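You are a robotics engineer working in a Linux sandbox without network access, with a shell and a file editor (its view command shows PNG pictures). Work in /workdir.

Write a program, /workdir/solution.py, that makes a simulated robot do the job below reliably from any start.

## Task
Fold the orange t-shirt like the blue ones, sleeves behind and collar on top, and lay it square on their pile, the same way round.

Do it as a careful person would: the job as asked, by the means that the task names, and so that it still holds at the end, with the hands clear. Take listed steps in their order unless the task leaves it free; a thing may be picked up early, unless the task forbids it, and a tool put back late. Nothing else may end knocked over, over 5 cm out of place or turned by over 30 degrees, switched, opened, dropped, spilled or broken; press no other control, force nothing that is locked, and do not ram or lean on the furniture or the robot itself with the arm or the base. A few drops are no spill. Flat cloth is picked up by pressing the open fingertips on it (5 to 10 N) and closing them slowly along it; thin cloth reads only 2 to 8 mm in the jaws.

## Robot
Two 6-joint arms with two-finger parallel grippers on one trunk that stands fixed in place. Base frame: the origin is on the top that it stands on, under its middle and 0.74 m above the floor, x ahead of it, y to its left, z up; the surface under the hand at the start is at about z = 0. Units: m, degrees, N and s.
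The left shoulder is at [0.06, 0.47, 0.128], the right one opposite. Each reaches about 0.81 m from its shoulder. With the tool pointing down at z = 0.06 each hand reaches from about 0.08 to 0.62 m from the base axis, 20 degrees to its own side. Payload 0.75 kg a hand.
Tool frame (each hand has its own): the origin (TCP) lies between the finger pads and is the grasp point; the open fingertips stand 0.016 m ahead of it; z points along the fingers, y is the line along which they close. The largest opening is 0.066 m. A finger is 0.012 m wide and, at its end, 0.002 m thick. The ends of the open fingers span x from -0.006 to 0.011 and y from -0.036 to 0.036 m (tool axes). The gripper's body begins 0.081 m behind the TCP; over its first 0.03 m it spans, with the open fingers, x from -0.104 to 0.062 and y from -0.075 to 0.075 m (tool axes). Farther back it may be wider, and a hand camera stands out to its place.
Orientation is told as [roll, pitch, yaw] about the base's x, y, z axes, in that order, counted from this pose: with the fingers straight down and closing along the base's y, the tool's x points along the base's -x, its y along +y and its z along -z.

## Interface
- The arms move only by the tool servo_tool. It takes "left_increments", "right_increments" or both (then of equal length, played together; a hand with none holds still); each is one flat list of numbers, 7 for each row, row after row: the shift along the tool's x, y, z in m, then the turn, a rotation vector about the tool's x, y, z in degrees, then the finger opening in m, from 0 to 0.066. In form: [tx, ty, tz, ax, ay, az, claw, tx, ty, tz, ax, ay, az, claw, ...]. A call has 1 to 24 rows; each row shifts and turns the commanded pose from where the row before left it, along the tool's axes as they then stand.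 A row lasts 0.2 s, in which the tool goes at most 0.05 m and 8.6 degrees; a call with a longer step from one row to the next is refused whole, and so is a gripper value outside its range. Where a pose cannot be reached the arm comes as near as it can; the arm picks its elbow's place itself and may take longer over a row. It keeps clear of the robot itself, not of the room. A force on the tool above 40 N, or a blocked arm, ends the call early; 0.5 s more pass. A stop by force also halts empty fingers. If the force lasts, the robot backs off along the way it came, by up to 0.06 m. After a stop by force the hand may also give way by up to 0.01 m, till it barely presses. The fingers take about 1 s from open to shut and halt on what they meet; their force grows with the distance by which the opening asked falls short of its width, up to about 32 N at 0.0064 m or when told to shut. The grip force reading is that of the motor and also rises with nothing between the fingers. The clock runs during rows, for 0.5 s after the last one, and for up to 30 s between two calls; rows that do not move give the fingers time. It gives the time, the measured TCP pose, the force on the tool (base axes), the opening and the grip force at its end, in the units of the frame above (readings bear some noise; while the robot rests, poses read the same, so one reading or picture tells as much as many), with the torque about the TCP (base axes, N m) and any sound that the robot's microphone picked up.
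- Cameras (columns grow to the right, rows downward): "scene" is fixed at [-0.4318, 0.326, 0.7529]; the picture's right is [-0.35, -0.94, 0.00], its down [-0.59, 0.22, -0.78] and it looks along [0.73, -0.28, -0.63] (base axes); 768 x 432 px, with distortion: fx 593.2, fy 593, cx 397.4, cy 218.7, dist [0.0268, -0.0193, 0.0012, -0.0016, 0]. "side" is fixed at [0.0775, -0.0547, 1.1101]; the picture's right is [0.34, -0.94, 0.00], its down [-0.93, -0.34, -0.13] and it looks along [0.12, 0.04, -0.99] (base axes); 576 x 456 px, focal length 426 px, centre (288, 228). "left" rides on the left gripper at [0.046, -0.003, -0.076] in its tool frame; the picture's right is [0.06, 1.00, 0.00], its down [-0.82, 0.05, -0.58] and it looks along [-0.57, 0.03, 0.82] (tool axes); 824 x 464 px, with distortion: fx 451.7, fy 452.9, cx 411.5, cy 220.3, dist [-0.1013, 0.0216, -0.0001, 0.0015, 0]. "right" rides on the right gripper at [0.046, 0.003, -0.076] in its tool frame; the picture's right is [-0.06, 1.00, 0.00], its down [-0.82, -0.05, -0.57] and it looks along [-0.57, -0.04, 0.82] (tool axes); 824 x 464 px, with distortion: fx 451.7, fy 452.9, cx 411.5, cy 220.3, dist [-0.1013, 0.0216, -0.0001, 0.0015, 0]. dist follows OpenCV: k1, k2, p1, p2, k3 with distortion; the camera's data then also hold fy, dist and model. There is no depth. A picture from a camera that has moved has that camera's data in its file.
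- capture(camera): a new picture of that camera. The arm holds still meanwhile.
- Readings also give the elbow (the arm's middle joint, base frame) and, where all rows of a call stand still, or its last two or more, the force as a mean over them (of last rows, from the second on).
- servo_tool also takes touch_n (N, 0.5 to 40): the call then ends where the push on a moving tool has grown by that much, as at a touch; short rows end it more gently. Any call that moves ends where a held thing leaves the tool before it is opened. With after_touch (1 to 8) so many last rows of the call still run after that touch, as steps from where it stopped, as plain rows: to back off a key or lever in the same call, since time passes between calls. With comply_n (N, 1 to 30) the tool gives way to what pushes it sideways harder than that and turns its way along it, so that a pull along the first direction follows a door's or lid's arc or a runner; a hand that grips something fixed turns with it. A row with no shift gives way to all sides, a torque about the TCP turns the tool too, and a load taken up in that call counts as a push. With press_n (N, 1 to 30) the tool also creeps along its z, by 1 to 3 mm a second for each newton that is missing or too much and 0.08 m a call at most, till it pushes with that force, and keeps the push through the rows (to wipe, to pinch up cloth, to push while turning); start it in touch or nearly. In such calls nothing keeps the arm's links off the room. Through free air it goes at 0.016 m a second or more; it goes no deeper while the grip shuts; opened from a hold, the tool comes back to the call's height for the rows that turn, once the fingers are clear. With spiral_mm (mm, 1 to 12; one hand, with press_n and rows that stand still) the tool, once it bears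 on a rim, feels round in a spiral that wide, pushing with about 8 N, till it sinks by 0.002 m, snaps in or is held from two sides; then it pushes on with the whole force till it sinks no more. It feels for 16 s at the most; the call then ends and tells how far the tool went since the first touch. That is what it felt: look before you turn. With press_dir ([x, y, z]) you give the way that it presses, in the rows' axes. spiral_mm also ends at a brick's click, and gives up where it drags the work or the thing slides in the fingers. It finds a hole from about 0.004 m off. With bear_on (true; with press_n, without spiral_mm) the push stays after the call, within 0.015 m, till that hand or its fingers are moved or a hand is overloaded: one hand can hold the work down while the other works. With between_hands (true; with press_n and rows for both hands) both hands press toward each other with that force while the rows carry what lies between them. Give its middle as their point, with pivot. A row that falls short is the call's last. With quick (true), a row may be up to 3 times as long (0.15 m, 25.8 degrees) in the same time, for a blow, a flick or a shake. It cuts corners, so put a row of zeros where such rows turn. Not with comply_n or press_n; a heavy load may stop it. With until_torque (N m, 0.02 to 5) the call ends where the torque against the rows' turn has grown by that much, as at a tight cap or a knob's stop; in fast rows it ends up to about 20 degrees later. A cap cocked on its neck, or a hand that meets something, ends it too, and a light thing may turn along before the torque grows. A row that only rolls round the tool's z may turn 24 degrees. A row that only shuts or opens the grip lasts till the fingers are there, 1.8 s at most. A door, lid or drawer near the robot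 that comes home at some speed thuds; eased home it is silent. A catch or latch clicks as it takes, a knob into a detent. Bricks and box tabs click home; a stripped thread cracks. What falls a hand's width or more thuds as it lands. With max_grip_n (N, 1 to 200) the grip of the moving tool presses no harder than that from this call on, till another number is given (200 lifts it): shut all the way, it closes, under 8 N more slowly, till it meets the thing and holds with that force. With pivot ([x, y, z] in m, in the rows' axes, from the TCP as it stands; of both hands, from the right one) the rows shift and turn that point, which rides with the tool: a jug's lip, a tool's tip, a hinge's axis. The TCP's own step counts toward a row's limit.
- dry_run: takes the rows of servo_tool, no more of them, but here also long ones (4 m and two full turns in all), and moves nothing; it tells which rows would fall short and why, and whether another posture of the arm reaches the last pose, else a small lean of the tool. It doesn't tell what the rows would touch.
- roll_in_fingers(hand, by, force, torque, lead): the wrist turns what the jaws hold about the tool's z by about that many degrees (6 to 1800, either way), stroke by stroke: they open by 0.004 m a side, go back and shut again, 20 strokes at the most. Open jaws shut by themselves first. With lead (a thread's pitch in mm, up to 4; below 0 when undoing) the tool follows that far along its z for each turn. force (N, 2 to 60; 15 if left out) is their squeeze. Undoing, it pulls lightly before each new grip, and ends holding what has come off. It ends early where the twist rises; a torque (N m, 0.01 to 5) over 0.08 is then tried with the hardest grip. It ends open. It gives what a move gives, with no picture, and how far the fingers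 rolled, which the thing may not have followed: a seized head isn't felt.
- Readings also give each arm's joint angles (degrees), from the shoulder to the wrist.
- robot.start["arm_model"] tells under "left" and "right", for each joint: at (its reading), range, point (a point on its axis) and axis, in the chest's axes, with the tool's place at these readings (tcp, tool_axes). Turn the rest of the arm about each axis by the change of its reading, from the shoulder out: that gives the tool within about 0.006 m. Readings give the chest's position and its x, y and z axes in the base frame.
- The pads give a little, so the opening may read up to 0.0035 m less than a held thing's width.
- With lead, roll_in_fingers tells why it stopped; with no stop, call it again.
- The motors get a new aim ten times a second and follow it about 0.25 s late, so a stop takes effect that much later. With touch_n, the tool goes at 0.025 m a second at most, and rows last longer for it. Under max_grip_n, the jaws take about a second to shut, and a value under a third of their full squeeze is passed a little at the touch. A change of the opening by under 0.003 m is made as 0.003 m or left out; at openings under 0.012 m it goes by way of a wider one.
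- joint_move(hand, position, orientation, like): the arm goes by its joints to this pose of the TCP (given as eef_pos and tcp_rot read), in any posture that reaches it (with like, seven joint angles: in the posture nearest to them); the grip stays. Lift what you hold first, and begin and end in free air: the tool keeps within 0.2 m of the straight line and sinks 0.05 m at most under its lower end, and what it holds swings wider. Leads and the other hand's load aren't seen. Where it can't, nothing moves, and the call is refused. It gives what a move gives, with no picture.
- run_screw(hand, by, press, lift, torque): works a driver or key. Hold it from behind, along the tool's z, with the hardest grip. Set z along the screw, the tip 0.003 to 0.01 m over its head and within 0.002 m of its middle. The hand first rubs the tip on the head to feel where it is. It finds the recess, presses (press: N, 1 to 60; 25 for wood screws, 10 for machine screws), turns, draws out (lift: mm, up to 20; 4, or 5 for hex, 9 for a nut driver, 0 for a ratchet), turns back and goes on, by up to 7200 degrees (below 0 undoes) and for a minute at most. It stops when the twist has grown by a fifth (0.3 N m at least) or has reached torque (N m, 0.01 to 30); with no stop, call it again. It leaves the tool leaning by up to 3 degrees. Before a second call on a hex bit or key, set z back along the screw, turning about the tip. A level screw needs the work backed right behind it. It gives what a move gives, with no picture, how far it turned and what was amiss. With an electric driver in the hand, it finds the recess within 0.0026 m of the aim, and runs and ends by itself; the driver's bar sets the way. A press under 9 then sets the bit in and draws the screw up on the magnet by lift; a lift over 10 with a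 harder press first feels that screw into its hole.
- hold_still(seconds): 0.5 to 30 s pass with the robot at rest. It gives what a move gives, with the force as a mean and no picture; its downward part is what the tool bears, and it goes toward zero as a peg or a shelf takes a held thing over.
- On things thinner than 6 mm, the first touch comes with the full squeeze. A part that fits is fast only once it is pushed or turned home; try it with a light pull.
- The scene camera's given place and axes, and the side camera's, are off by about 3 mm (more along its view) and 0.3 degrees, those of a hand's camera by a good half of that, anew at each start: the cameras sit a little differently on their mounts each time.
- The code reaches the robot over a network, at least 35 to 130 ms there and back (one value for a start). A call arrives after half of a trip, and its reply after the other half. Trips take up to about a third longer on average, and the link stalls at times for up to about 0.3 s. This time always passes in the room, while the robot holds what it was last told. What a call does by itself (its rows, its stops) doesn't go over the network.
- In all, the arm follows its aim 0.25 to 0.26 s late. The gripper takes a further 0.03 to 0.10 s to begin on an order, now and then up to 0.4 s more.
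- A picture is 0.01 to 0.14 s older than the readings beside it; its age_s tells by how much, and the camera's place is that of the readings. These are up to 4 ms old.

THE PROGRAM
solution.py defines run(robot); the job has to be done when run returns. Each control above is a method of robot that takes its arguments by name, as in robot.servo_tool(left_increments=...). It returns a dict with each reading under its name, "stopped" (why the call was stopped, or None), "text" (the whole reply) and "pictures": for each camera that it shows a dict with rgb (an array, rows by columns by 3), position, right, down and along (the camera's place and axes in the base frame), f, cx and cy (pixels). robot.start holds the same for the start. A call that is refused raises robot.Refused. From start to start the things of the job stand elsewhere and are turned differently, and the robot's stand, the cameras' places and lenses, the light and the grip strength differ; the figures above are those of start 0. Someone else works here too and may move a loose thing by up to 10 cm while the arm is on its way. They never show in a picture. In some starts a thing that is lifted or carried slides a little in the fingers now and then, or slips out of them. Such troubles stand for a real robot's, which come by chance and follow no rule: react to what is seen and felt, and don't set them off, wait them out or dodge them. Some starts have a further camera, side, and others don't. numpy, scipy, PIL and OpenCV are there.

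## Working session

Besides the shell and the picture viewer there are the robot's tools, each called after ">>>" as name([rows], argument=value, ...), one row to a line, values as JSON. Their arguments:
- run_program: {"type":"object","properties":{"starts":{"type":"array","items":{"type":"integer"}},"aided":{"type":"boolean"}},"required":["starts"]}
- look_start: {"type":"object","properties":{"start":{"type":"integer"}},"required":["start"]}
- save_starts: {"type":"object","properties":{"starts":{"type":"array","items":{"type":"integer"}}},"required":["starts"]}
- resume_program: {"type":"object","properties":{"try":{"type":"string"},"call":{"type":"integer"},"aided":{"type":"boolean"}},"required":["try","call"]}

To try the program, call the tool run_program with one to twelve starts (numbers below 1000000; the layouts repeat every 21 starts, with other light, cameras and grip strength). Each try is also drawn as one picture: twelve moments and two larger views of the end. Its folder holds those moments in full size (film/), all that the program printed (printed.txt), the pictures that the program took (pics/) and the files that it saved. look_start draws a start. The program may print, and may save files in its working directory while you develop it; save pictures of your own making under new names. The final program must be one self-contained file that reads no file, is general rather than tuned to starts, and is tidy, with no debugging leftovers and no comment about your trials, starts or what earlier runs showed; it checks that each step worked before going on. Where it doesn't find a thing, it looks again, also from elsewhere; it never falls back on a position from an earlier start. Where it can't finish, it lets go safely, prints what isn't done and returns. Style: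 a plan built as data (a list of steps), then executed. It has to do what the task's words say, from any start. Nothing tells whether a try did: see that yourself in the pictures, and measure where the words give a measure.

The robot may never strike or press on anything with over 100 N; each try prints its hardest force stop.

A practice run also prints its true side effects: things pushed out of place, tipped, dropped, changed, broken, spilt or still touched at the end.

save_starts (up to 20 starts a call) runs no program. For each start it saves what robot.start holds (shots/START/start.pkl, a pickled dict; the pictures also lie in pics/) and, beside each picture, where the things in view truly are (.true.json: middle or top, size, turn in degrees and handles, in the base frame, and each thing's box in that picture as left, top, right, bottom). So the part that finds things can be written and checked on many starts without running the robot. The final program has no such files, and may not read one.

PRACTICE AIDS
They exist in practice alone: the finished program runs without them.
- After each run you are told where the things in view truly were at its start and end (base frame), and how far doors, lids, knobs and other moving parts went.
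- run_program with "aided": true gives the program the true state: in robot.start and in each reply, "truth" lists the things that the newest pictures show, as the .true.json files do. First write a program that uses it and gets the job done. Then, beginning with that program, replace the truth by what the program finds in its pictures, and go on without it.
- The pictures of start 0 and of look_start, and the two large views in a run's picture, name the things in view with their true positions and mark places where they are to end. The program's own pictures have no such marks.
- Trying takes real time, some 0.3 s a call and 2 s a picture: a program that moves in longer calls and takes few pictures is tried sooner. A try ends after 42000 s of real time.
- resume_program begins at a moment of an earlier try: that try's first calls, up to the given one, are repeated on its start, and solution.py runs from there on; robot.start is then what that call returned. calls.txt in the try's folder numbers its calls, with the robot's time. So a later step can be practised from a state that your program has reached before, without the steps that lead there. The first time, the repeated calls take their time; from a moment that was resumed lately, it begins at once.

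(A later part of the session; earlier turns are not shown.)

```bash
cd /workdir; cat src/c_arms.py
```

```text
# ---------------------------------------------------------------- arm geometry
# A pose is the fingertips' x, y and z; the hand's outward tilt, lean and spin, counted
# from straight down in the plane of its arm; and the opening.

def pose_at(place, z, tilt=0, spin=0, opening=0):
    return np.array([place.real, place.imag, z, tilt, 0, spin, opening], float)


def shifted(pose, by):
    return pose + np.r_[by, 0, 0, 0, 0]


def opened(pose, opening):
    return np.r_[pose[:6], opening]


def turning(axis, degrees):
    return Rotation.from_rotvec(np.asarray(degrees)[..., None] * axis, degrees=True)


def upright(yaw, pitch=0):
    """Tool axes with level fingertips, pitched so that the fingers point towards the yaw."""
    return turning([0, 0, 1], yaw) * turning([0, -1, 0], pitch) * TOOL_DOWN


def bearing(hand, points):
    return angle(below(points) - SHOULDER[hand])


def tool_axes(hand, poses):
    own = Rotation.from_euler("YXZ", poses[..., 3:6] * [-1, 1, 1], degrees=True)
    return turning([0, 0, 1], bearing(hand, poses)) * own * TOOL_DOWN


def posed(hand, tips, axes, opening=0):
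    own = turning([0, 0, 1], -bearing(hand, tips)) * axes * TOOL_DOWN
    angles = own.as_euler("YXZ", degrees=True) * [-1, 1, 1]
    return np.concatenate([tips, angles, np.full_like(tips[..., :1], opening)], -1)


def sag(hand, points):
    return SAG * abs(below(points) - SHOULDER[hand])[..., None] * [0, 0, 1]


def motor_aim(hand, poses):
    """The TCP's place and axes that bring the fingertips to these poses."""
    axes = tool_axes(hand, poses)
    return poses[..., :3] - axes.apply(TCP_TO_TIP) + sag(hand, poses), axes


def strain(hand, poses):
    """How far the wrist is from the shoulder, and how far it is bent."""
    tilt, lean = np.radians(poses[..., 3]), np.radians(poses[..., 4])
    out = abs(below(poses) - SHOULDER[hand]) - WRIST_TO_TIP * np.sin(tilt) * np.cos(lean)
    out = np.hypot(out, WRIST_TO_TIP * np.sin(lean))
    up = (poses[..., :3] + sag(hand, poses))[..., 2] - SHOULDER_Z + WRIST_TO_TIP * np.cos(tilt) * np.cos(lean)
    distance = np.hypot(out, up)
    cosine = (FOREARM ** 2 + distance ** 2 - UPPER_ARM ** 2) / (2 * FOREARM * distance)
    return distance, 90 + np.degrees(np.arctan2(up, out) - np.arccos(cosine.clip(-1, 1)) - tilt)


def in_reach(hand, poses):
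    """The poses, tilted outward as far as the arm needs and drawn in where it is too short."""
    more = np.arange(0, 125, 0.5)
    options = poses[:, None] + more[:, None] * [0, 0, 0, 1, 0, 0, 0]
    distance, bend = strain(hand, options)
    excess = np.maximum(500 * (distance - 0.59), bend - 120).clip(0)
    best = np.arange(len(poses)), np.argmin(excess + 1e-5 * more, 1)
    poses = options[best]
    poses[:, :3] -= raised(heading(bearing(hand, poses)) * (distance[best] - 0.598).clip(0), 0)
    return poses


def hull(hand, pose, fingers=True):
    """Points on the outside of a gripper."""
    slices = [(-0.097, -0.106, 0.06, 0.06), (-0.13, -0.106, 0.07, 0.06), (-0.21, -0.045, 0.045, 0.045)]
    if fingers:
        half = pose[6] / 2 + 0.004
        slices += [(0, -0.009, 0.009, half), (-0.025, -0.01, 0.01, half + 0.008), (-0.05, -0.015, 0.015, half + 0.018)]
    points = [(x, y, z) for z, back, front, side in slices
              for x in np.linspace(back, front, 5) for y in (-side, 0, side)]
    return pose[:3] + tool_axes(hand, pose).apply(points)


# A pinch: the ridge is the way that the pinched fold runs; with a pitch, the fingers lean towards it.
# The fold should be `thickness` thick, and the hand must be able to spin on by `spin` afterwards.
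Grip = namedtuple("Grip", "place ridge opening pitch thickness spin z", defaults=(0.036, None, EMPTY, 0, 0))


def grip_poses(hand, grip, pile):
    """The poses in which a hand can make a pinch, best first."""
    turn, pitch = (a.ravel() for a in np.meshgrid(np.arange(-180, 180, 15), np.arange(-30, 51, 6)))
    if grip.pitch is None:
        cost = (wrap(2 * turn) / 60) ** 2 + (pitch / 20) ** 2
    else:
        cost = (turn / 10) ** 2 + (pitch / 10) ** 2
        pitch = pitch + grip.pitch
    tips = np.tile(raised(grip.place, grip.z), (len(turn), 1))
    poses = posed(hand, tips, upright(angle(grip.ridge) + turn, pitch), grip.opening)
    distance, bend = strain(hand, poses + [0, 0, 0.025, 0, 0, 0, 0])
    cost += (np.maximum(abs(poses[:, 5]), abs(poses[:, 5] + grip.spin)) / 135) ** 6 + (poses[:, 5] / 200) ** 2
    steepest = 62 if grip.z else 52
    fit = (distance < 0.589) & (bend < 118) & (abs(poses[:, 5]) < SPIN_LIMIT) & (pitch > -36) & (pitch < steepest)
    for pose in poses[fit][np.argsort(cost[fit])]:
        points = hull(hand, pose)
        own = pile.own(below(points[points[:, 2] < PILE_TOP + 0.005]))
        on_pile = (abs(own.real) < PILE_LENGTH / 2 + 0.004) & (abs(own.imag) < PILE_WIDTH / 2 + 0.004)
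        if points[:, 0].max() < FAR_LIMIT and not on_pile.any():
            yield pose


PARK = {"left": pose_at(0.253 + 0.623j, 0.285, 20, 0, WIDE_OPEN),
        "right": pose_at(0.273 - 0.552j, 0.285, 20, 0, WIDE_OPEN)}


# ---------------------------------------------------------------- moving

class Arms:
    """The two arms: where they were sent, and what they last reported."""

    def __init__(self, robot):
        self.robot, self.reading = robot, robot.start
        self.sent, self.astray = {}, set()
        self.take_stock(HANDS)

    def measured(self, hand):
        axes = Rotation.from_euler("xyz", self.reading[f"{hand}_tcp_rot"], degrees=True) * TOOL_DOWN
        tip = self.reading[f"{hand}_eef_pos"] + axes.apply(TCP_TO_TIP)
        return posed(hand, tip, axes, min(self.reading[f"{hand}_opening"], WIDE_OPEN))

    def take_stock(self, hands):
        """After a stop the arms go on from where they are."""
        for hand in hands:
            pose = self.measured(hand)
            self.sent[hand] = opened(shifted(pose, -sag(hand, pose)), self.sent.get(hand, pose)[6])
            self.astray.add(hand)

    def holds(self, hand):
        return self.sent[hand][6] == 0 and self.reading[f"{hand}_opening"] > EMPTY

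    def is_parked(self, hand):
        return np.allclose(self.sent[hand], PARK[hand], atol=1e-3)

    def picture(self, camera):
        return Picture(self.robot.capture(camera=camera)["pictures"][camera])

    def track(self, ways, step, turn):
        """Poses for the hands together through their waypoints, at most a step and a turn apart."""
        count = max(len(way) for way in ways.values())
        at = np.linspace(0, count, max(120, 12 * count) + 1)
        dense, effort = {}, np.full(len(at) - 1, 1e-6)
        for hand, way in ways.items():
            corners = np.array([self.sent[hand], *way])
            poses = np.stack([np.interp(at, range(len(corners)), part) for part in corners.T], 1)
            poses[1:] = in_reach(hand, poses[1:])
            axes = tool_axes(hand, poses)
            effort = np.max([effort, np.linalg.norm(np.diff(poses[:, :3], axis=0), axis=1) / step,
                             np.degrees((axes[:-1].inv() * axes[1:]).magnitude()) / turn], 0)
            dense[hand] = poses
        effort = np.r_[0, np.cumsum(effort)]
        shares = np.ones(int(np.ceil(effort[-1])))
        if len(shares) > 2:
            shares = np.r_[0.5, shares[1:], 0.5]
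        at = effort[-1] * np.cumsum(shares) / shares.sum()
        return {hand: np.stack([np.interp(at, effort, part) for part in poses.T], 1)
                for hand, poses in dense.items()}

    def rows(self, tracks, longest):
        """The tracks as servo rows, split where a row would be too long."""
        steps = {}
        for hand, poses in tracks.items():
            places, axes = motor_aim(hand, np.array([self.sent[hand], *poses]))
            back = axes[:-1].inv()
            steps[hand] = np.c_[back.apply(np.diff(places, axis=0)), (back * axes[1:]).as_rotvec(degrees=True),
                                np.array(poses)[:, 6].clip(0, WIDE_OPEN)]
        sizes = [np.linalg.norm(step[:, i:i + 3], axis=1) / limit
                 for step in steps.values() for i, limit in ((0, 0.0499), (3, 8.59))]
        parts = np.ceil(np.max(sizes, 0) / longest).clip(1).astype(int)
        return {f"{hand}_increments": np.array([
            np.r_[turning(row[3:6], -k / n).apply(row[:3] / n), row[3:6] / n, row[6]]
            for row, n in zip(step, parts) for k in range(n)]) for hand, step in steps.items()}

    def play(self, tracks, quick=False):
        rows = self.rows(tracks, 3 if quick else 1)
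        self.sent.update({hand: poses[-1] for hand, poses in tracks.items()})
        fell_short = False
        for first in range(0, len(next(iter(rows.values()))), 24):
            call = {name: part[first:first + 24].ravel().tolist() for name, part in rows.items()}
            self.reading = self.robot.servo_tool(**call, quick=quick)
            if self.reading["stopped"]:
                self.take_stock(tracks)
                raise Trouble(self.reading["stopped"])
            fell_short |= "out of reach" in self.reading["text"]
        if fell_short:
            self.astray.update(tracks)
            if any(np.linalg.norm((self.measured(hand) - self.sent[hand])[:3]) > 0.03 for hand in tracks):
                self.take_stock(tracks)
                raise Trouble("a place was out of reach")

    def move(self, ways, step=0.046, rest=0, quick=False):
        tracks = self.track(ways, 0.09, 18) if quick else self.track(ways, step, 8.2)
        self.play({hand: [*poses] + [poses[-1]] * rest for hand, poses in tracks.items()}, quick)

    def nudge(self, shifts):
        self.play({hand: in_reach(hand, shifted(self.sent[hand], by)[None]) for hand, by in shifts.items()})

    def set_fingers(self, hands, opening):
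        self.play({hand: [opened(self.sent[hand], opening)] for hand in hands})

    def can_move(self, ways):
        rows = self.rows(self.track(ways, 0.08, 20), 10)
        call = {name: part[:24].ravel().tolist() for name, part in rows.items()}
        return "every row is in reach" in self.robot.dry_run(**call)["text"]

    def park(self, hands=HANDS):
        """Take empty hands out of the way and out of the cameras' view."""
        ways = {}
        for hand in hands:
            if not self.is_parked(hand):
                ways[hand] = [shifted((self.sent[hand] + PARK[hand]) / 2, [0.02, 0, 0.03]), PARK[hand]]
        if ways:
            with suppress(Trouble):    # hands that are stopped go on by their joints
                self.move(ways, quick=True)
        for hand in sorted(self.astray & set(hands)):
            place, axes = motor_aim(hand, PARK[hand])
            self.reading = self.robot.joint_move(
                hand=hand, position=place.tolist(), like=[0, 0, 0, 90, 0, 90, 0],
                orientation=(axes * TOOL_DOWN).as_euler("xyz", degrees=True).tolist())
            if self.reading["stopped"]:
                self.take_stock([hand])
                raise Trouble(self.reading["stopped"])
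            self.sent[hand] = PARK[hand]
            self.astray.remove(hand)

    def view(self, place, height=0.52):
        """A picture from above a place, by the camera of the nearer hand."""
        hand, other = sorted(HANDS, key=lambda hand: abs(place - SHOULDER[hand]))
        out = place - SHOULDER[hand]
        reach = np.clip(abs(out), 0.3, 0.45) if height > CLOSE_UP else abs(out)
        tilt = np.degrees(np.arctan2(abs(out) - reach, height))
        pose = np.r_[raised(SHOULDER[hand] + reach * unit(out), height), CAMERA_DOWN + [tilt, 0, 0], WIDE_OPEN]
        self.park([other])
        self.move({hand: [shifted(pose, tool_axes(hand, pose).apply(CAMERA_TO_TIP))]}, rest=2, quick=True)
        return self.picture(hand)

    def approach(self, grips, pile):
        """Ways to just above the pinches that keep clear of the robot and of each other, or None."""
        ways, taken = {}, np.array([[9.0, 9, 9]])
        for hand, grip in grips.items():
            refused = []
            for pose in grip_poses(hand, grip, pile):
                points = hull(hand, pose)
                crowded = grip.pitch is None and cdist(points, taken).min() < 0.03
                if crowded or any(abs(pose - other).max() < 20 for other in refused):
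                    continue
                ways[hand] = [shifted(pose, [0, 0, z]) for z in (0.13, 0.03, 0)]
                if self.can_move(ways):
                    taken = points
                    break
                refused.append(ways.pop(hand)[-1])
                if len(refused) > 7:
                    break
            if hand not in ways:
                return None
        return ways

    def pinch(self, shirt, choices, pile):
        """Pinch the cloth in the first of the chosen ways that the arms can take, and lift it a little."""
        for grips in choices:
            ways = self.approach(grips, pile)
            if ways:
                break
        else:
            raise OutOfReach("the place to pinch is out of reach")
        self.move({hand: way[:1] for hand, way in ways.items()}, quick=True)
        self.move({hand: way[1:2] for hand, way in ways.items()}, step=0.04, rest=1)
        self.aim(shirt, grips)
        self.gather(shirt, grips)
        self.check_hold(grips)
        return grips

    def gather(self, shirt, grips):
        """Close the fingers along the cloth and lift it; where too little comes up, again, wider and harder."""
        for attempt, force in enumerate((10, 14, 17)):
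            if attempt:
                self.reopen(shirt, grips)
            self.press(grips, force)
            self.set_fingers(grips, 0)
            self.nudge({hand: [0, 0, self.measured(hand)[2] + 0.015 - self.sent[hand][2]] for hand in grips})
            grips = {hand: grip for hand, grip in grips.items()
                     if self.reading[f"{hand}_opening"] < (EMPTY if attempt else grip.thickness)}
            if not grips:
                return

    def reopen(self, shirt, grips):
        """Set down what was pinched and open the fingers; empty ones move further onto the cloth."""
        tracks = {}
        for hand, grip in grips.items():
            inward = 0 if self.holds(hand) else shirt.inside(grip.place, 0.009) - grip.place
            pose = in_reach(hand, shifted(self.sent[hand], raised(inward, -0.006))[None])[0]
            tracks[hand] = [pose, opened(pose, grip.opening + 0.008)]
        self.play(tracks)

    def aim(self, shirt, grips):
        """Bring the fingertips over their places; on the table, as the hands' own cameras see the cloth."""
        aims, agreements = {hand: grip.place for hand, grip in grips.items()}, []
        for hand in [hand for hand, grip in grips.items() if grip.z == 0]:
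            picture = self.picture(hand)
            shift, agreement = picture.shift_of(picture.orange, shirt.seen, aims[hand], 0.005)
            aims[hand] += shift * np.interp(agreement, [0.78, 0.9], [0, 1])    # raised cloth misleads
            agreements.append(agreement)
        if max(agreements, default=1) < 0.55:
            raise Trouble("the shirt no longer lies as it was seen")
        for _ in range(3):
            errors = {hand: aim - below(self.measured(hand)) for hand, aim in aims.items()}
            if max(map(abs, errors.values())) < 0.003:
                break
            self.nudge({hand: raised(error, -0.004) for hand, error in errors.items()})

    def press(self, grips, force):
        """Lower the open fingertips until they press on the cloth; on the soft pile, harder."""
        self.move({hand: [shifted(self.sent[hand], [0, 0, grip.z - 0.002 - self.measured(hand)[2]])]
                   for hand, grip in grips.items()}, step=0.015)
        for _ in range(6):
            shifts = {}
            for hand, grip in grips.items():
                missing = force + 3 * (grip.z > 0) - self.reading[f"{hand}_wrist_force"][2]
                give = abs(below(self.sent[hand]) - SHOULDER[hand]) ** 2 / 280
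                if missing > 2.5:
                    shifts[hand] = [0, 0, -np.clip(missing * give + 0.001, 0.003, 0.012)]
            if not shifts:
                break
            self.nudge(shifts)

    def check_hold(self, hands):
        for hand in hands:
            if not self.holds(hand):
                raise Trouble(f"the {hand} hand holds no cloth")

    def release(self, hands, opening=0.025):
        """Open the fingers a little and draw them out of the cloth."""
        self.set_fingers(hands, opening)
        ways = {}
        for hand in hands:
            back = tool_axes(hand, self.sent[hand]).apply([0, 0, -0.04])
            ways[hand] = [shifted(self.sent[hand], back + [0, 0, 0.06])]
        self.move(ways, step=0.035)


def line_direction(line):
    """The direction of a line from the right hand to the left one; 90 when they are side by side."""
    return wrap(angle(line) - 90) + 90


class Hold:
    """Both hands on one line of the cloth, which runs from the right hand to the left one.

    A waypoint is the line's middle, its direction and its height, and may end with how far
    the left and the right hand roll about the line and how much higher the right hand is.
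    A new length is reached at the next waypoint.  The hands' bodies stay above the floor and off the wall.
    """

    def __init__(self, arms, grips, floor=0.015):
        self.arms, self.floor = arms, floor
        left, right = (arms.measured(hand) for hand in HANDS)
        self.middle, self.height, line = below(left + right) / 2, (left[2] + right[2]) / 2, below(left - right)
        self.direction, self.length = line_direction(line), abs(line)
        self.state = np.array([self.length, self.middle, self.direction, self.height, 0, 0, 0])
        self.axes, self.trims = {}, {hand: np.zeros(3) for hand in HANDS}
        for hand, grip in grips.items():
            closing = below(tool_axes(hand, arms.sent[hand]).apply([0, 1, 0]))
            self.axes[hand] = upright(angle(closing) - 90 - self.direction, grip.pitch or 0)

    def go(self, *waypoints, step=0.046, rest=0):
        corners = np.array([self.state] + [(self.length, *waypoint, 0, 0, 0)[:7] for waypoint in waypoints])
        at = np.arange(1, 4 * len(waypoints) + 1) / 4
        parts = np.array([np.interp(at, range(len(corners)), part) for part in corners.T])
        middle, (length, _, direction, z, *rolls, rise) = parts[1], parts.real
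        ways = {}
        for hand, side, roll in zip(HANDS, (0.5, -0.5), rolls):
            tips = raised(middle + side * length * heading(direction), z + (0.5 - side) * rise) + self.trims[hand]
            axes = turning([0, 0, 1], direction) * turning([1, 0, 0], roll) * self.axes[hand]
            poses = in_reach(hand, posed(hand, tips, axes))
            wanted, tilted = (below(tool.inv().apply(raised(heading(direction), 0)))
                              for tool in (axes, tool_axes(hand, poses)))
            spins = np.r_[self.arms.sent[hand][5], poses[:, 5] + angle(wanted / tilted)]
            poses[:, 5] = np.unwrap(spins, period=360)[1:].clip(-SPIN_LIMIT, SPIN_LIMIT)
            for pose in poses:
                body = hull(hand, pose, fingers=False)
                pose[:3] += [min(0, FAR_LIMIT - body[:, 0].max()), 0, max(0, self.floor - body[:, 2].min())]
            ways[hand] = poses
        self.state = corners[-1]
        self.middle, self.direction, self.height = waypoints[-1][:3]
        self.arms.move(ways, step, rest)
        self.arms.check_hold(HANDS)

    def trim(self):
        """From here on, make up for how far the hands have come to rest off their places."""
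        self.trims = {hand: (self.arms.sent[hand] - self.arms.measured(hand))[:3] for hand in HANDS}
```

```bash
cd /workdir; cat src/d_job.py
```

```text
# ---------------------------------------------------------------- looking

class Job:
    """What is known of the shirt and the pile, and what has been done so far."""

    def __init__(self, robot):
        self.arms = Arms(robot)
        self.cameras = [name for name in ("side", "scene") if name in robot.start["pictures"]]
        self.shirt = self.pile = self.package = None
        self.pile_in_view = None    # the pile in a hand's picture, where the side camera doesn't show it
        self.pile_from_above = False
        self.taken = []      # the steps begun since the last fresh beginning
        self.left_at = {}    # where the last finished step left what it "held", the "neck", "crease" or "package"
        self.draws = 0       # times drawn out in a row
        self.missed = []     # places where a pinch caught nothing
        self.aim_off = 0     # how far off the aim on the pile has turned out to be
        self.collar_off = 0  # how far left of where it was meant to the collar has come to lie
        self.lower = 0       # how much lower the way over the pile has to run for the right width

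    def look(self):
        self.package = None
        self.arms.park()
        fixed = {name: self.arms.picture(name) for name in self.cameras}
        if "package" in self.left_at:
            self.look_at_shirt(fixed, PACKAGE_TOP)
            self.look_at_package(fixed)
        else:
            self.look_at_shirt(fixed, 0.005)
            self.look_at_pile(fixed)
        self.arms.park()

    def look_at_shirt(self, fixed, z):
        """Map the shirt from above; the hands' cameras fill in what the fixed one can't see."""
        maps = {name: picture.read(picture.orange, GRID, z) for name, picture in fixed.items()}
        seen, viewed = maps.get("side", np.zeros(CELLS)), np.zeros(CELLS, bool)
        for _ in range(5):
            known = filled(seen, maps["scene"])
            shirt = largest(known > 0.5)
            if area(shirt) < 0.008:
                shirt = abs(GRID - self.left_at.get("package", WORK_MIDDLE)) < 0.3
            blind = GRID[largest(grown(shirt, 0.012) & unseen(seen) & ~viewed)]
            if len(blind) < 100:
                break
            place = blind[np.argmin(abs(blind - blind.mean()))]
            picture = self.arms.view(place)
            picture.align(known, z)
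            seen = filled(seen, picture.read(picture.orange, GRID, z))
            viewed |= abs(GRID - place) < 0.06
        self.shirt = Shirt(filled(seen, maps["scene"]))

    def look_at_pile(self, fixed):
        self.pile_from_above = False
        for name, picture in fixed.items():
            pile = find_pile(picture)
            if pile:
                self.pile = pile
                self.pile_from_above = name == "side" and picture.covers(pile(1.25 * PILE_OUTLINE), PACKAGE_TOP)
                return
        for place in PILE_SEARCH:
            self.pile = self.pile or find_pile(self.arms.view(place))
        if not self.pile:
            raise Trouble("the blue pile is not in sight")

    def look_at_package(self, fixed):
        """Compare the shirt with the pile from where the pile was measured."""
        if self.pile_from_above:
            self.package = Package(fixed["side"], self.pile)
        else:
            self.arms.park()
            picture, (origin, axis) = self.arms.view(self.pile.origin), self.pile_in_view
            origin += pile_shift(picture, self.pile_in_view, origin, 0.15)
            self.package = Package(picture, Frame(origin, axis))

    def survey_pile(self):
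        """Measure the pile's far corners from close above, where it matters little that a hand's camera aims off."""
        for _ in range(3):
            corners = self.pile(FAR_CORNERS)
            shifts = [pile_shift(self.arms.view(corner, CLOSE_UP), self.pile, corner, 0.05) for corner in corners]
            right, left = corners + shifts
            axis = -1j * unit(left - right)
            self.pile = Frame((left + right) / 2 - FAR_CORNERS.mean() * axis, axis)
            if max(map(abs, shifts)) < 0.022 and abs(abs(left - right) - PILE_WIDTH) < 0.02:
                break
        self.arms.park()
        self.pile_in_view = find_pile(self.arms.view(self.pile.origin))
        self.arms.park()
        if not self.pile_in_view:
            self.pile = None
            raise Trouble("the blue pile is not where it was seen")

    def pinch(self, choices):
        return self.arms.pinch(self.shirt, choices, self.pile)


# ---------------------------------------------------------------- how the shirt lies
# Each of these gives what its step needs to know, or None where the shirt doesn't lie that way.

def uncrossed(left, right):
    return abs(line_direction(left - right) - 90) < 124


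def tips(job):
    """Points of the outline, those farthest from where the shirt was last held first."""
    shirt = job.shirt
    score = abs(shirt.outline - job.left_at.get("held", shirt.places.mean()))
    for place in job.missed:
        score[abs(shirt.outline - place) < 0.04] -= 0.1
    found = []
    for _ in range(8):
        found.append(shirt.corner(score))
        score[abs(shirt.outline - found[-1]) < 0.04] = -1
    return found


def long_ends(job):
    """The two ends of a shirt that was drawn out long enough for them to be corners."""
    low = tips(job)[0]
    held = job.shirt.corner(abs(job.shirt.outline - low))
    return [(low, held)] if job.draws and abs(held - low) > 0.45 - 0.03 * job.draws else None


def diagonals(job):
    """Each end of an open hem with the sleeve across from it; first the pair that ends face up."""
    shirt = job.shirt
    misfit, frame = shirt.best_match(HEM)
    hem = [shirt.nearest(shirt.extreme(frame, 135 * side) - 0.055j * side * frame.axis) for side in (1, -1)]
    sleeves = [shirt.inside(shirt.extreme(frame, 50 * side), 0.012) for side in (1, -1)]
    found = [ends for ends in ((hem[0], sleeves[1]), (sleeves[0], hem[1]))
             if abs(ends[0] - ends[1]) > 0.32 and uncrossed(*ends)]
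    if area(shirt.white) > PRINT_AREA / 7:
        found.reverse()
    return found if found and misfit < 0.0139 and area(shirt.mask) > 0.082 and not job.draws else None


def open_sides(job):
    """Shoulders whose sleeve lies open, each with the hem's corner below it."""
    shirt, found = job.shirt, []
    for mirror, order in ((np.asarray, 1), (np.conj, -1)):
        misfit, frame = shirt.best_match(mirror(SLEEVE)[::order])
        corner, shoulder = shirt.extreme(frame, angle(mirror(heading(150)))), frame(mirror(SHOULDER_PINCH))
        if misfit < 0.0082 and 0.24 < abs(corner - shoulder) < 0.42 and uncrossed(corner, shoulder):
            found.append((misfit, shirt.inside(corner), shoulder))
    return [side[1:] for side in sorted(found)] if found and "held" in job.left_at and not job.draws else None


def along_shoulder(shirt, outline, run):
    """The place to pinch a shoulder, so far along the outline from the neck's middle (left is positive)."""
    return shirt.inside(outline[round(run / OUTLINE_STEP)], 0.019)


def chest(job):
    """The outline from the neck on of a shirt that was laid flat, the neck's frame, and whether it is face up."""
    shirt = job.shirt
    outline, misfit = shirt.neck(job.left_at.get("neck", np.inf))
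    left, right = (along_shoulder(shirt, outline, run) for run in (SHOULDER_RUN, -SHOULDER_RUN))
    frame = Frame(outline[0], -1j * unit(left - right))
    face_up = area(abs(shirt.white - frame(PRINT)) < 0.08) > PRINT_AREA / 7
    print_fits = shirt.print is None or abs(shirt.print - frame(PRINT)) < 0.068
    return (outline, frame, face_up) if print_fits and misfit < (0.008 if face_up else 0.0055) else (None, None, None)


def side_to_turn(job):
    """The far side of a shirt that lies across, face down."""
    outline, frame, face_up = chest(job)
    if outline is None or face_up:
        return None
    side = job.shirt.inside(job.shirt.extreme(frame, 150)), along_shoulder(job.shirt, outline, SLEEVE_RUN)
    return [side] if 0.24 < abs(side[0] - side[1]) < 0.42 and uncrossed(*side) else None


def sleeve_reach(shirt, frame, side):
    """How far out the shirt reaches at its left (1) or right (-1) sleeve; the frame is at the print."""
    own = frame.own(shirt.places)
    return max(max(side * span(own, along=along)) for along in (0, 0.02, 0.04))


def shoulders(job):
    """The left and right shoulder of a shirt that lies flat, face up, and whether they are taken at their ends.

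    A sleeve that is caught in its shoulder, and a hem that is folded behind, fall out of a grip beside the collar.
    """
    shirt = job.shirt
    outline, frame, face_up = chest(job)
    if not face_up or "shoulders" in job.left_at and area(shirt.mask) < 0.09:
        return None
    at_print = Frame(frame(PRINT.real), frame.axis)
    least = max({"side": HALF_WIDTH, "shoulders": SLEEVE_OUT, "crease": np.inf}.get(part, 0) for part in job.left_at)
    caught = [sleeve_reach(shirt, at_print, side) < least for side in (1, -1)]
    both = [along_shoulder(shirt, outline, run) for run in np.where(caught, COLLAR_RUN, SHOULDER_RUN) * [1, -1]]
    return (both, not any(caught)) if abs(both[0] - both[1]) > 0.12 and uncrossed(*both) else None


def spread_frame(job):
    """The frame, at the print, of a shirt spread face up with its collar far; and its half width."""
    shirt = job.shirt
    if shirt.print is None:
        return None
    frame, stations = Frame(shirt.print, 1), np.arange(-0.22, -0.095, 0.01)
    for _ in range(3):
        own = frame.own(shirt.places)
        sides = np.array([span(own, along=along) for along in stations])
        slope, offset = np.polyfit(stations, sides.mean(1), 1)
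        frame = Frame(frame(1j * offset), frame.axis * unit(1 + 1j * slope))
    own, half_widths = frame.own(shirt.places), np.diff(sides)[:, 0] / 2
    ends = np.array([span(own, across=across) for across in (-0.06, 0.06)])
    hem = np.array([span(own, across=across)[0] for across in (-FOLD_LINE, FOLD_LINE)])
    checks = [abs(angle(frame.axis)) < 30,
              abs(half_widths - HALF_WIDTH).max() < 0.022,
              np.median(half_widths) > HALF_WIDTH,
              -0.015 < frame.own(shirt.print).imag < 0.013,    # or the front has slid round towards the back
              (abs(ends - [-0.26, 0.13]) < [0.032, 0.052]).all(),    # a rolled shoulder falls open as it hangs
              hem.max() < -0.245,
              min(sleeve_reach(shirt, frame, side) for side in (1, -1)) > SLEEVE_OUT]
    return (frame, np.median(half_widths)) if all(checks) else None


def halved_frame(job):
    """The frame, at the crease, of a shirt with its hem folded behind; its length; and how far left its neck is."""
    shirt = job.shirt
    if shirt.print is None or "crease" not in job.left_at:
        return None
    frame, stations = Frame(shirt.print, FOLD_PLACE.axis), np.arange(-0.09, 0.091, 0.01)
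    for _ in range(3):
        own = frame.own(shirt.places)
        slope, offset = np.polyfit(stations, [span(own, across=across)[0] for across in stations], 1)
        frame = Frame(frame(offset), frame.axis * unit(1 - 1j * slope))
    own = frame.own(shirt.places)
    sides = np.median([span(own, along=along) for along in (0.02, 0.025, 0.03)], 0)
    middle = (sides.mean() - PRINT.imag) / 2
    length = np.mean([span(own, across=middle + across)[1] for across in (-0.055, 0.055)])
    neck = notch(own, middle)
    checks = [abs(angle(frame.axis / FOLD_PLACE.axis)) < 25,
              abs(neck) < 0.029,
              abs(sides - middle - [-HALF_WIDTH, HALF_WIDTH]).max() < 0.04,
              abs(frame.own(shirt.print).real - HALF_LINE) < 0.03,
              -0.019 < length - PILE_LENGTH < 0.024]
    return (Frame(frame(1j * middle), frame.axis), length, neck) if all(checks) else None


def package_shoulders(job):
    """The places beside the collar of a shirt that lies face up on the pile, clear of the pile's edges."""
    if not job.package or job.package.offset is None:
        return None
    own = job.package.places
    sides = np.clip(span(own, along=0.06)[::-1] + [-0.034, 0.034], -0.062, 0.062)
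    ends = np.clip([span(own, across=across)[1] - 0.028 for across in sides], 0.04, 0.085)
    return job.pile(ends + 1j * sides) if sides[0] - sides[1] > 0.09 else None


# ---------------------------------------------------------------- the steps
# Each is given what the look found, and returns where it has left which part of the shirt.

def pair(left, right, middle, direction, opening=0.036):
    """Pinches for both hands on a line that will be carried to a middle and a direction."""
    grips = {}
    for hand, place, side in zip(HANDS, (left, right), (0.14, -0.14)):
        swing = angle((middle + side * heading(direction) - SHOULDER[hand]) / (place - SHOULDER[hand]))
        grips[hand] = Grip(place, left - right, opening, spin=direction - line_direction(left - right) - swing)
    return grips


def trail(arms, hand):
    """Hang the shirt from one hand and lay it out long."""
    over = HANG_PLACE[hand]
    arms.move({hand: [shifted(arms.sent[hand], [0, 0, 0.16]), pose_at((over + WORK_MIDDLE) / 2, 0.36, 20),
                      pose_at(over, 0.54, 40)]}, rest=1)
    arms.check_hold([hand])
    arms.move({hand: [pose_at(over + share * (TRAIL_END - over), z, 38)
                      for share, z in ((0.03, 0.48), (0.55, 0.27), (1, 0.03))]})
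    arms.release([hand], 0.035)
    return {"held": TRAIL_END}


def lay_flat(job, hold, start, end, drop, direction=90, landing=LANDING):
    """Hang the shirt, which reaches `drop` below the hands, and lay it down from start to end."""
    way = unit(end - start)
    hold.go((hold.middle, hold.direction, max(hold.height, 0.14)), (start + 0.09 * way, direction, drop + 0.05), rest=1)
    hold.go((start, direction, drop + 0.01), *((end + on * way, direction, *rest) for on, *rest in landing))
    job.arms.release(HANDS, 0.03)
    return {"held": end}


def draw_out(job, tips):
    own = job.pile.own(job.shirt.places)
    on_pile = job.shirt.places[(abs(own.real) < 0.07) & (abs(own.imag) < 0.05)]
    if area(on_pile) > 0.004:
        place = on_pile[np.argmin(abs(on_pile - job.pile(0.05 + 0.04j)))]
        choices = [{hand: Grip(place, job.pile.axis, 0.04, z=PILE_TOP + 0.025)} for hand in reversed(HANDS)]
    else:
        choices = [{hand: Grip(job.shirt.inside(tip), job.shirt.inside(tip) - tip, 0.04)}
                   for hand in HANDS for tip in tips]
    job.taken.clear()
    job.missed.append(tips[0])
    hand, = job.pinch(choices)
    job.missed.clear()
    return trail(job.arms, hand)


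def open_by_ends(job, choices):
    start, end = 0.14 + 0.12j, 0.465 + 0.195j
    hold = Hold(job.arms, job.pinch(pair(*map(job.shirt.inside, ends), start, 105) for ends in choices))
    hold.length = 0.32
    return lay_flat(job, hold, start, end, 0.34, 105)


def lay_across(job, sides):
    """Lay the shirt with its collar to the right, where either hand reaches either shoulder.

    It is drawn towards the robot, so that the held sleeve, which may land on top, is the right one.
    """
    aside = np.clip(job.pile(PILE_OUTLINE).imag.max() + 0.06, 0, 0.04)
    start, end = 0.53 + (0.17 + aside) * 1j, 0.2 + 0.175j + aside * (0.5 + 1j)
    hold = Hold(job.arms, job.pinch(pair(*side, end, 86) for side in sides))
    hold.length = max(hold.length, 0.32)
    return {**lay_flat(job, hold, start, end, 0.35, 86), "side": end, "neck": end + 0.11 - 0.225j}


def lay_lengthwise(job, hold, landing):
    start, end = 0.115 + 0.18j, 0.485 + 0.18j
    return {**lay_flat(job, hold, start, end, 0.38, 90, landing), "neck": end + landing[-1][0] + 0.05}


def spread(job, found):
    both, by_ends = found
    grips = pair(*both, WORK_MIDDLE, 90, 0.034 if by_ends else 0.03)
    hold = Hold(job.arms, job.pinch([grips, dict(reversed(grips.items()))]))
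    hold.length = np.clip(0.26, hold.length + 0.02, hold.length + (0.04 if by_ends else 0.025))
    left_at = lay_lengthwise(job, hold, COLLAR_LANDING)
    return {**left_at, "shoulders": left_at["held"]} if by_ends else left_at


def take_back(job, shoulders):
    """Lift a poorly laid shirt off the pile, so that it falls open."""
    grips = {hand: Grip(place, (shoulders[0] - shoulders[1]) * side, 0.036, 30, z=PILE_TOP + 0.015)
             for hand, place, side in zip(HANDS, shoulders, (-1, 1))}
    hold = Hold(job.arms, job.pinch([grips]))
    job.taken.clear()
    job.left_at = {}
    hold.length += 0.02
    hold.go((hold.middle, hold.direction, 0.14), (WORK_MIDDLE - 0.15j, 90, 0.36))
    return lay_lengthwise(job, hold, BACKWARD_LANDING)


def fold_hem_behind(job, found):
    """Hang the shirt over its middle line and lay it down with the hem half underneath."""
    frame, half_width = found
    pile = FOLD_PLACE.own(job.pile(PILE_OUTLINE))
    place = Frame(FOLD_PLACE(np.clip(pile.real.max() + 0.06, 0, 0.018)), FOLD_PLACE.axis)
    direction = angle(place.axis) + 90
    sides = frame(-HALF_LINE + (half_width - 0.018) * np.array([1j, -1j]))
    hold = Hold(job.arms, job.pinch([pair(*sides, place.origin, direction, 0.034)]))
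    hold.length += 0.02
    hold.go((hold.middle, hold.direction, 0.12), (place(0.255), direction, 0.25), rest=1)
    hold.go((place(0.25), direction, 0.208), (place(0.06), direction, 0.058, -15, -20),
            (place(0.005), direction, 0.017, -25, -40), step=0.035)
    job.arms.release(HANDS, 0.02)
    return {"crease": place.origin, "neck": place(PILE_LENGTH - 0.01)}


def lay_on_pile(job, found):
    """Hang the shirt from its left fold line and lay it on the pile so that both sides turn under."""
    frame, length, neck = found
    if not job.pile_from_above:
        job.survey_pile()
    shift = np.clip(neck + job.collar_off, -0.025, 0.022)
    crease_end, collar_end = 0.02, 0.155
    left, right = frame(np.array([collar_end, crease_end]) + 1j * (FOLD_LINE + shift * np.array([0.75, 0.35])))
    grips = {"left": Grip(left, left - right, 0.05, -19, FOUR_LAYERS),
             "right": Grip(right, left - right, 0.052, 27, FOUR_LAYERS)}
    hold = Hold(job.arms, job.pinch([grips]), floor=PILE_TOP + 0.02)
    hold.length += 0.018
    target = Frame(job.pile((crease_end + collar_end - length) / 2 - job.aim_off), job.pile.axis)
    way = zigzag(target, hold.length, job.lower)
    over, direction, z = way[0][:3]
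    hold.go((hold.middle - 0.06j * frame.axis, hold.direction, 0.2),
            (max(over.real, CLEAR_OF_TRUNK) + 1j * over.imag, direction, z), rest=1)
    hold.trim()
    job.left_at = {"package": job.pile.origin}
    hold.go(*way, step=0.03)
    job.arms.release(HANDS)
    return {**job.left_at, "laying": target.origin}


def zigzag(target, length, lower):
    """Waypoints over the pile, with as long a drag as the left arm's reach allows."""
    def furthest(along):
        across = np.arange(-0.2, 0.1, 0.002)
        return across[np.argmax(abs(target(along + length / 2 + 1j * across) - SHOULDER["left"]) < 0.8)]

    share = np.interp(furthest(0), [LONG_DRAG[:, 1].min(), SHORT_DRAG[:, 1].min()], [1, 0])
    way = []
    for along, left, right, z, left_roll, right_roll, rise in SHORT_DRAG + share * (LONG_DRAG - SHORT_DRAG):
        left = max(left, furthest(along))
        tip = target(along + length / 2 + 1j * left)
        direction = angle(target.axis) + np.degrees(np.arcsin(min((left - right) / length, 0.55)))
        half = length / 2 * heading(direction)
        left_roll *= np.clip((0.74 - abs(tip - SHOULDER["left"])) / 0.14, 0, 1)
        right_roll += 25 * np.clip((0.145 - abs(tip - 2 * half - TRUNK)) / 0.03, 0, 1)
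        z -= np.interp(z, [0.05, 0.13], [0, lower])
        way.append((tip - half, direction, PILE_TOP + z, left_roll, right_roll, rise))
    return way


# ---------------------------------------------------------------- the plan

# After each look the last step is taken whose `find` gives something and that has tries left.
Step = namedtuple("Step", "name find act tries")
PLAN = [
    Step("draw the shirt out", tips, draw_out, 1),
    Step("open it by its ends", long_ends, open_by_ends, 2),
    Step("lay it across by a shoulder", open_sides, lay_across, 2),
    Step("open it by hem and sleeve", diagonals, open_by_ends, 2),
    Step("turn it over", side_to_turn, lay_across, 2),
    Step("spread it face up", shoulders, spread, 5),
    Step("fold the hem behind", spread_frame, fold_hem_behind, 3),
    Step("lay it on the pile with the sleeves behind", halved_frame, lay_on_pile, 3),
    Step("take it back off the pile", package_shoulders, take_back, 2),
]
MOST_STEPS, STEPS_TO_REDO = 70, 13


def take_next_step(job):
    for step in reversed(PLAN):
        found = step.find(job) if job.taken.count(step) < step.tries else None
        if found is None:
            continue
        print(step.name)
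        job.taken.append(step)
        try:
            job.left_at = step.act(job, found)
        except OutOfReach as trouble:
            print(f"  {trouble}")
            continue
        job.draws = job.draws + 1 if step is PLAN[0] else 0
        return


def put_down(job):
    """Lay the shirt out long with a hand that still holds it up."""
    arms = job.arms
    carrier = [hand for hand in HANDS if arms.holds(hand) and arms.sent[hand][2] > 0.06][:1]
    others = [hand for hand in HANDS if hand not in carrier and not arms.is_parked(hand)]
    if others:
        arms.release(others, 0.035)
        arms.park(others)
    if carrier:
        job.left_at = {}
        job.left_at, job.draws = trail(arms, *carrier), 1


def let_go(job):
    """Put down whatever the hands still hold, and take them clear, one by one if need be."""
    arms = job.arms
    for move in [lambda: put_down(job)] + [lambda hand=hand: arms.park([hand]) for hand in 2 * HANDS]:
        try:
            move()
        except (Trouble, arms.robot.Refused) as trouble:
            print(f"  while letting go: {trouble}")


def is_to_stay(job, steps_left):
    """Whether the shirt on the pile is neat, or so nearly that one more laying is unlikely to better it."""
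    worst = max(job.package.faults.values())
    return worst <= np.interp(steps_left, [STEPS_TO_REDO, 3 * STEPS_TO_REDO], [1.2, 1]) or steps_left < STEPS_TO_REDO


def learn(job):
    """Correct the next laying by how the last one has come out."""
    package = job.package
    if job.left_at.pop("laying", None) is not None and package.offset is not None and abs(package.too_wide) < 0.04:
        off = job.aim_off + 0.7 * package.offset
        job.aim_off = unit(off) * min(abs(off), 0.025)
        job.collar_off = np.clip(job.collar_off + 0.6 * package.collar, -0.018, 0.018)
        job.lower = np.clip(job.lower + 0.7 * package.too_wide, -0.012, 0.018)


def faults(job):
    shares = job.package.faults if job.package else {"is not folded and on the pile": np.inf}
    return ", ".join(fault for fault, share in shares.items() if share > 1)


def run(robot):
    job = Job(robot)
    for steps_left in range(MOST_STEPS, -1, -1):
        try:
            job.look()
            if not steps_left or job.package and is_to_stay(job, steps_left):
                break
            if job.package:
                print(f"  the shirt {faults(job)}")
                learn(job)
            take_next_step(job)
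        except (Trouble, robot.Refused) as trouble:
            print(f"  {trouble}")
            let_go(job)
    print(f"Not done: the shirt {faults(job)}." if faults(job) else "The shirt lies folded on the pile.")
```

>>> resume_program(try="073_start4215", call=119)

```text
start 4215: the program ran to its end; ended at 275 s after 70 calls; force stops 0; side effects: none; picture: runs/079_start4215/film.png
truly, at the start (base frame, m): orange t-shirt middle [0.167, 0.049, 0.028], its own corners (two of the hem, then the upper outer ends) [[0.124, 0.02, 0.002], [0.145, 0.077, 0.002], [0.107, 0.098, 0.01], [0.18, -0.018, 0.001]], the middle of its top edge [0.226, 0.069, 0.016], 20% lying open; folded blue t-shirt middle [0.165, -0.236, 0.031], turned -86.0 degrees; shallow washing basket middle [0.43, 0.6, 0.03], turned -90.0 degrees; folded blue t-shirt middle [0.166, -0.231, 0.01], turned -89.0 degrees
truly, at the end (base frame, m): orange t-shirt middle [0.154, -0.244, 0.055], its own corners (two of the hem, then the upper outer ends) [[0.233, -0.224, 0.05], [0.233, -0.268, 0.045], [0.187, -0.189, 0.043], [0.186, -0.278, 0.055]], the middle of its top edge [0.262, -0.245, 0.043], 27% lying open; shallow washing basket middle [0.43, 0.6, 0.03], turned -90.0 degrees; folded blue t-shirt middle [0.165, -0.236, 0.031], turned -86.0 degrees; folded blue t-shirt middle [0.166, -0.231, 0.01], turned -89.0 degrees
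```

```bash
cd /workdir; cat runs/079_start4215/printed.txt | cut -c1-220 | tail -40; cat dev/rb.py; cat dev/hv2.py
```

```text
_Job=Job
class Job(_Job):
    def __init__(s,robot):
        super().__init__(robot); s.cameras=['side','scene']; s.left_at={'held':.485+.18j,'shoulders':.485+.18j,'neck':.535+.18j}
        for h in HANDS: s.arms.sent[h]=PARK[h].copy()
        s.arms.astray.clear()
MOST_STEPS=5
"""bench rows: before, scene hang, side hang, scene end, after"""
from util import *
from story import load
import glob,sys
ims=[]
for pat in sys.argv[1:]:
  for run in sorted(glob.glob('/workdir/runs/'+pat+'_start*')):
    L=load(run); row=[]; g=None
    for i,(n,name,kw,d) in enumerate(L):
        if name=='capture' and kw['camera']=='side':
            sd=d['pictures']['side']; row.append(ortho(sd,0,.0018,(.03,.606),(-.1,.476))[:320,:320].copy())
        if name=='capture' and kw['camera']=='scene': sc=d['pictures']['scene']
        if name=='mark' and kw=='grips':
            for v in d['grips'].values(): cv2.circle(row[0],(int((.476-v[0].imag)/.0018),int((.606-v[0].real)/.0018)),3,(0,255,255),1)
        if name=='mark' and kw=='hang':
            uv=np.clip(project(sc,[.33,.22,.15]).astype(int),0,[767,431]); pad=cv2.copyMakeBorder(sc['rgb'],200,200,200,200,0); w=150
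            row.append(cv2.resize(pad[uv[1]+200-w:uv[1]+200+w,uv[0]+200-w:uv[0]+200+w,::-1].copy(),(320,320)))
    cv2.putText(row[0],run.split('/')[-1],(2,14),0,.5,(0,255,255),1)
    row=[cv2.resize(r,(320,320)) for r in row]; ims+=(row+[row[0]*0]*6)[:6]
mont(ims,6,'../view/a.png')
```

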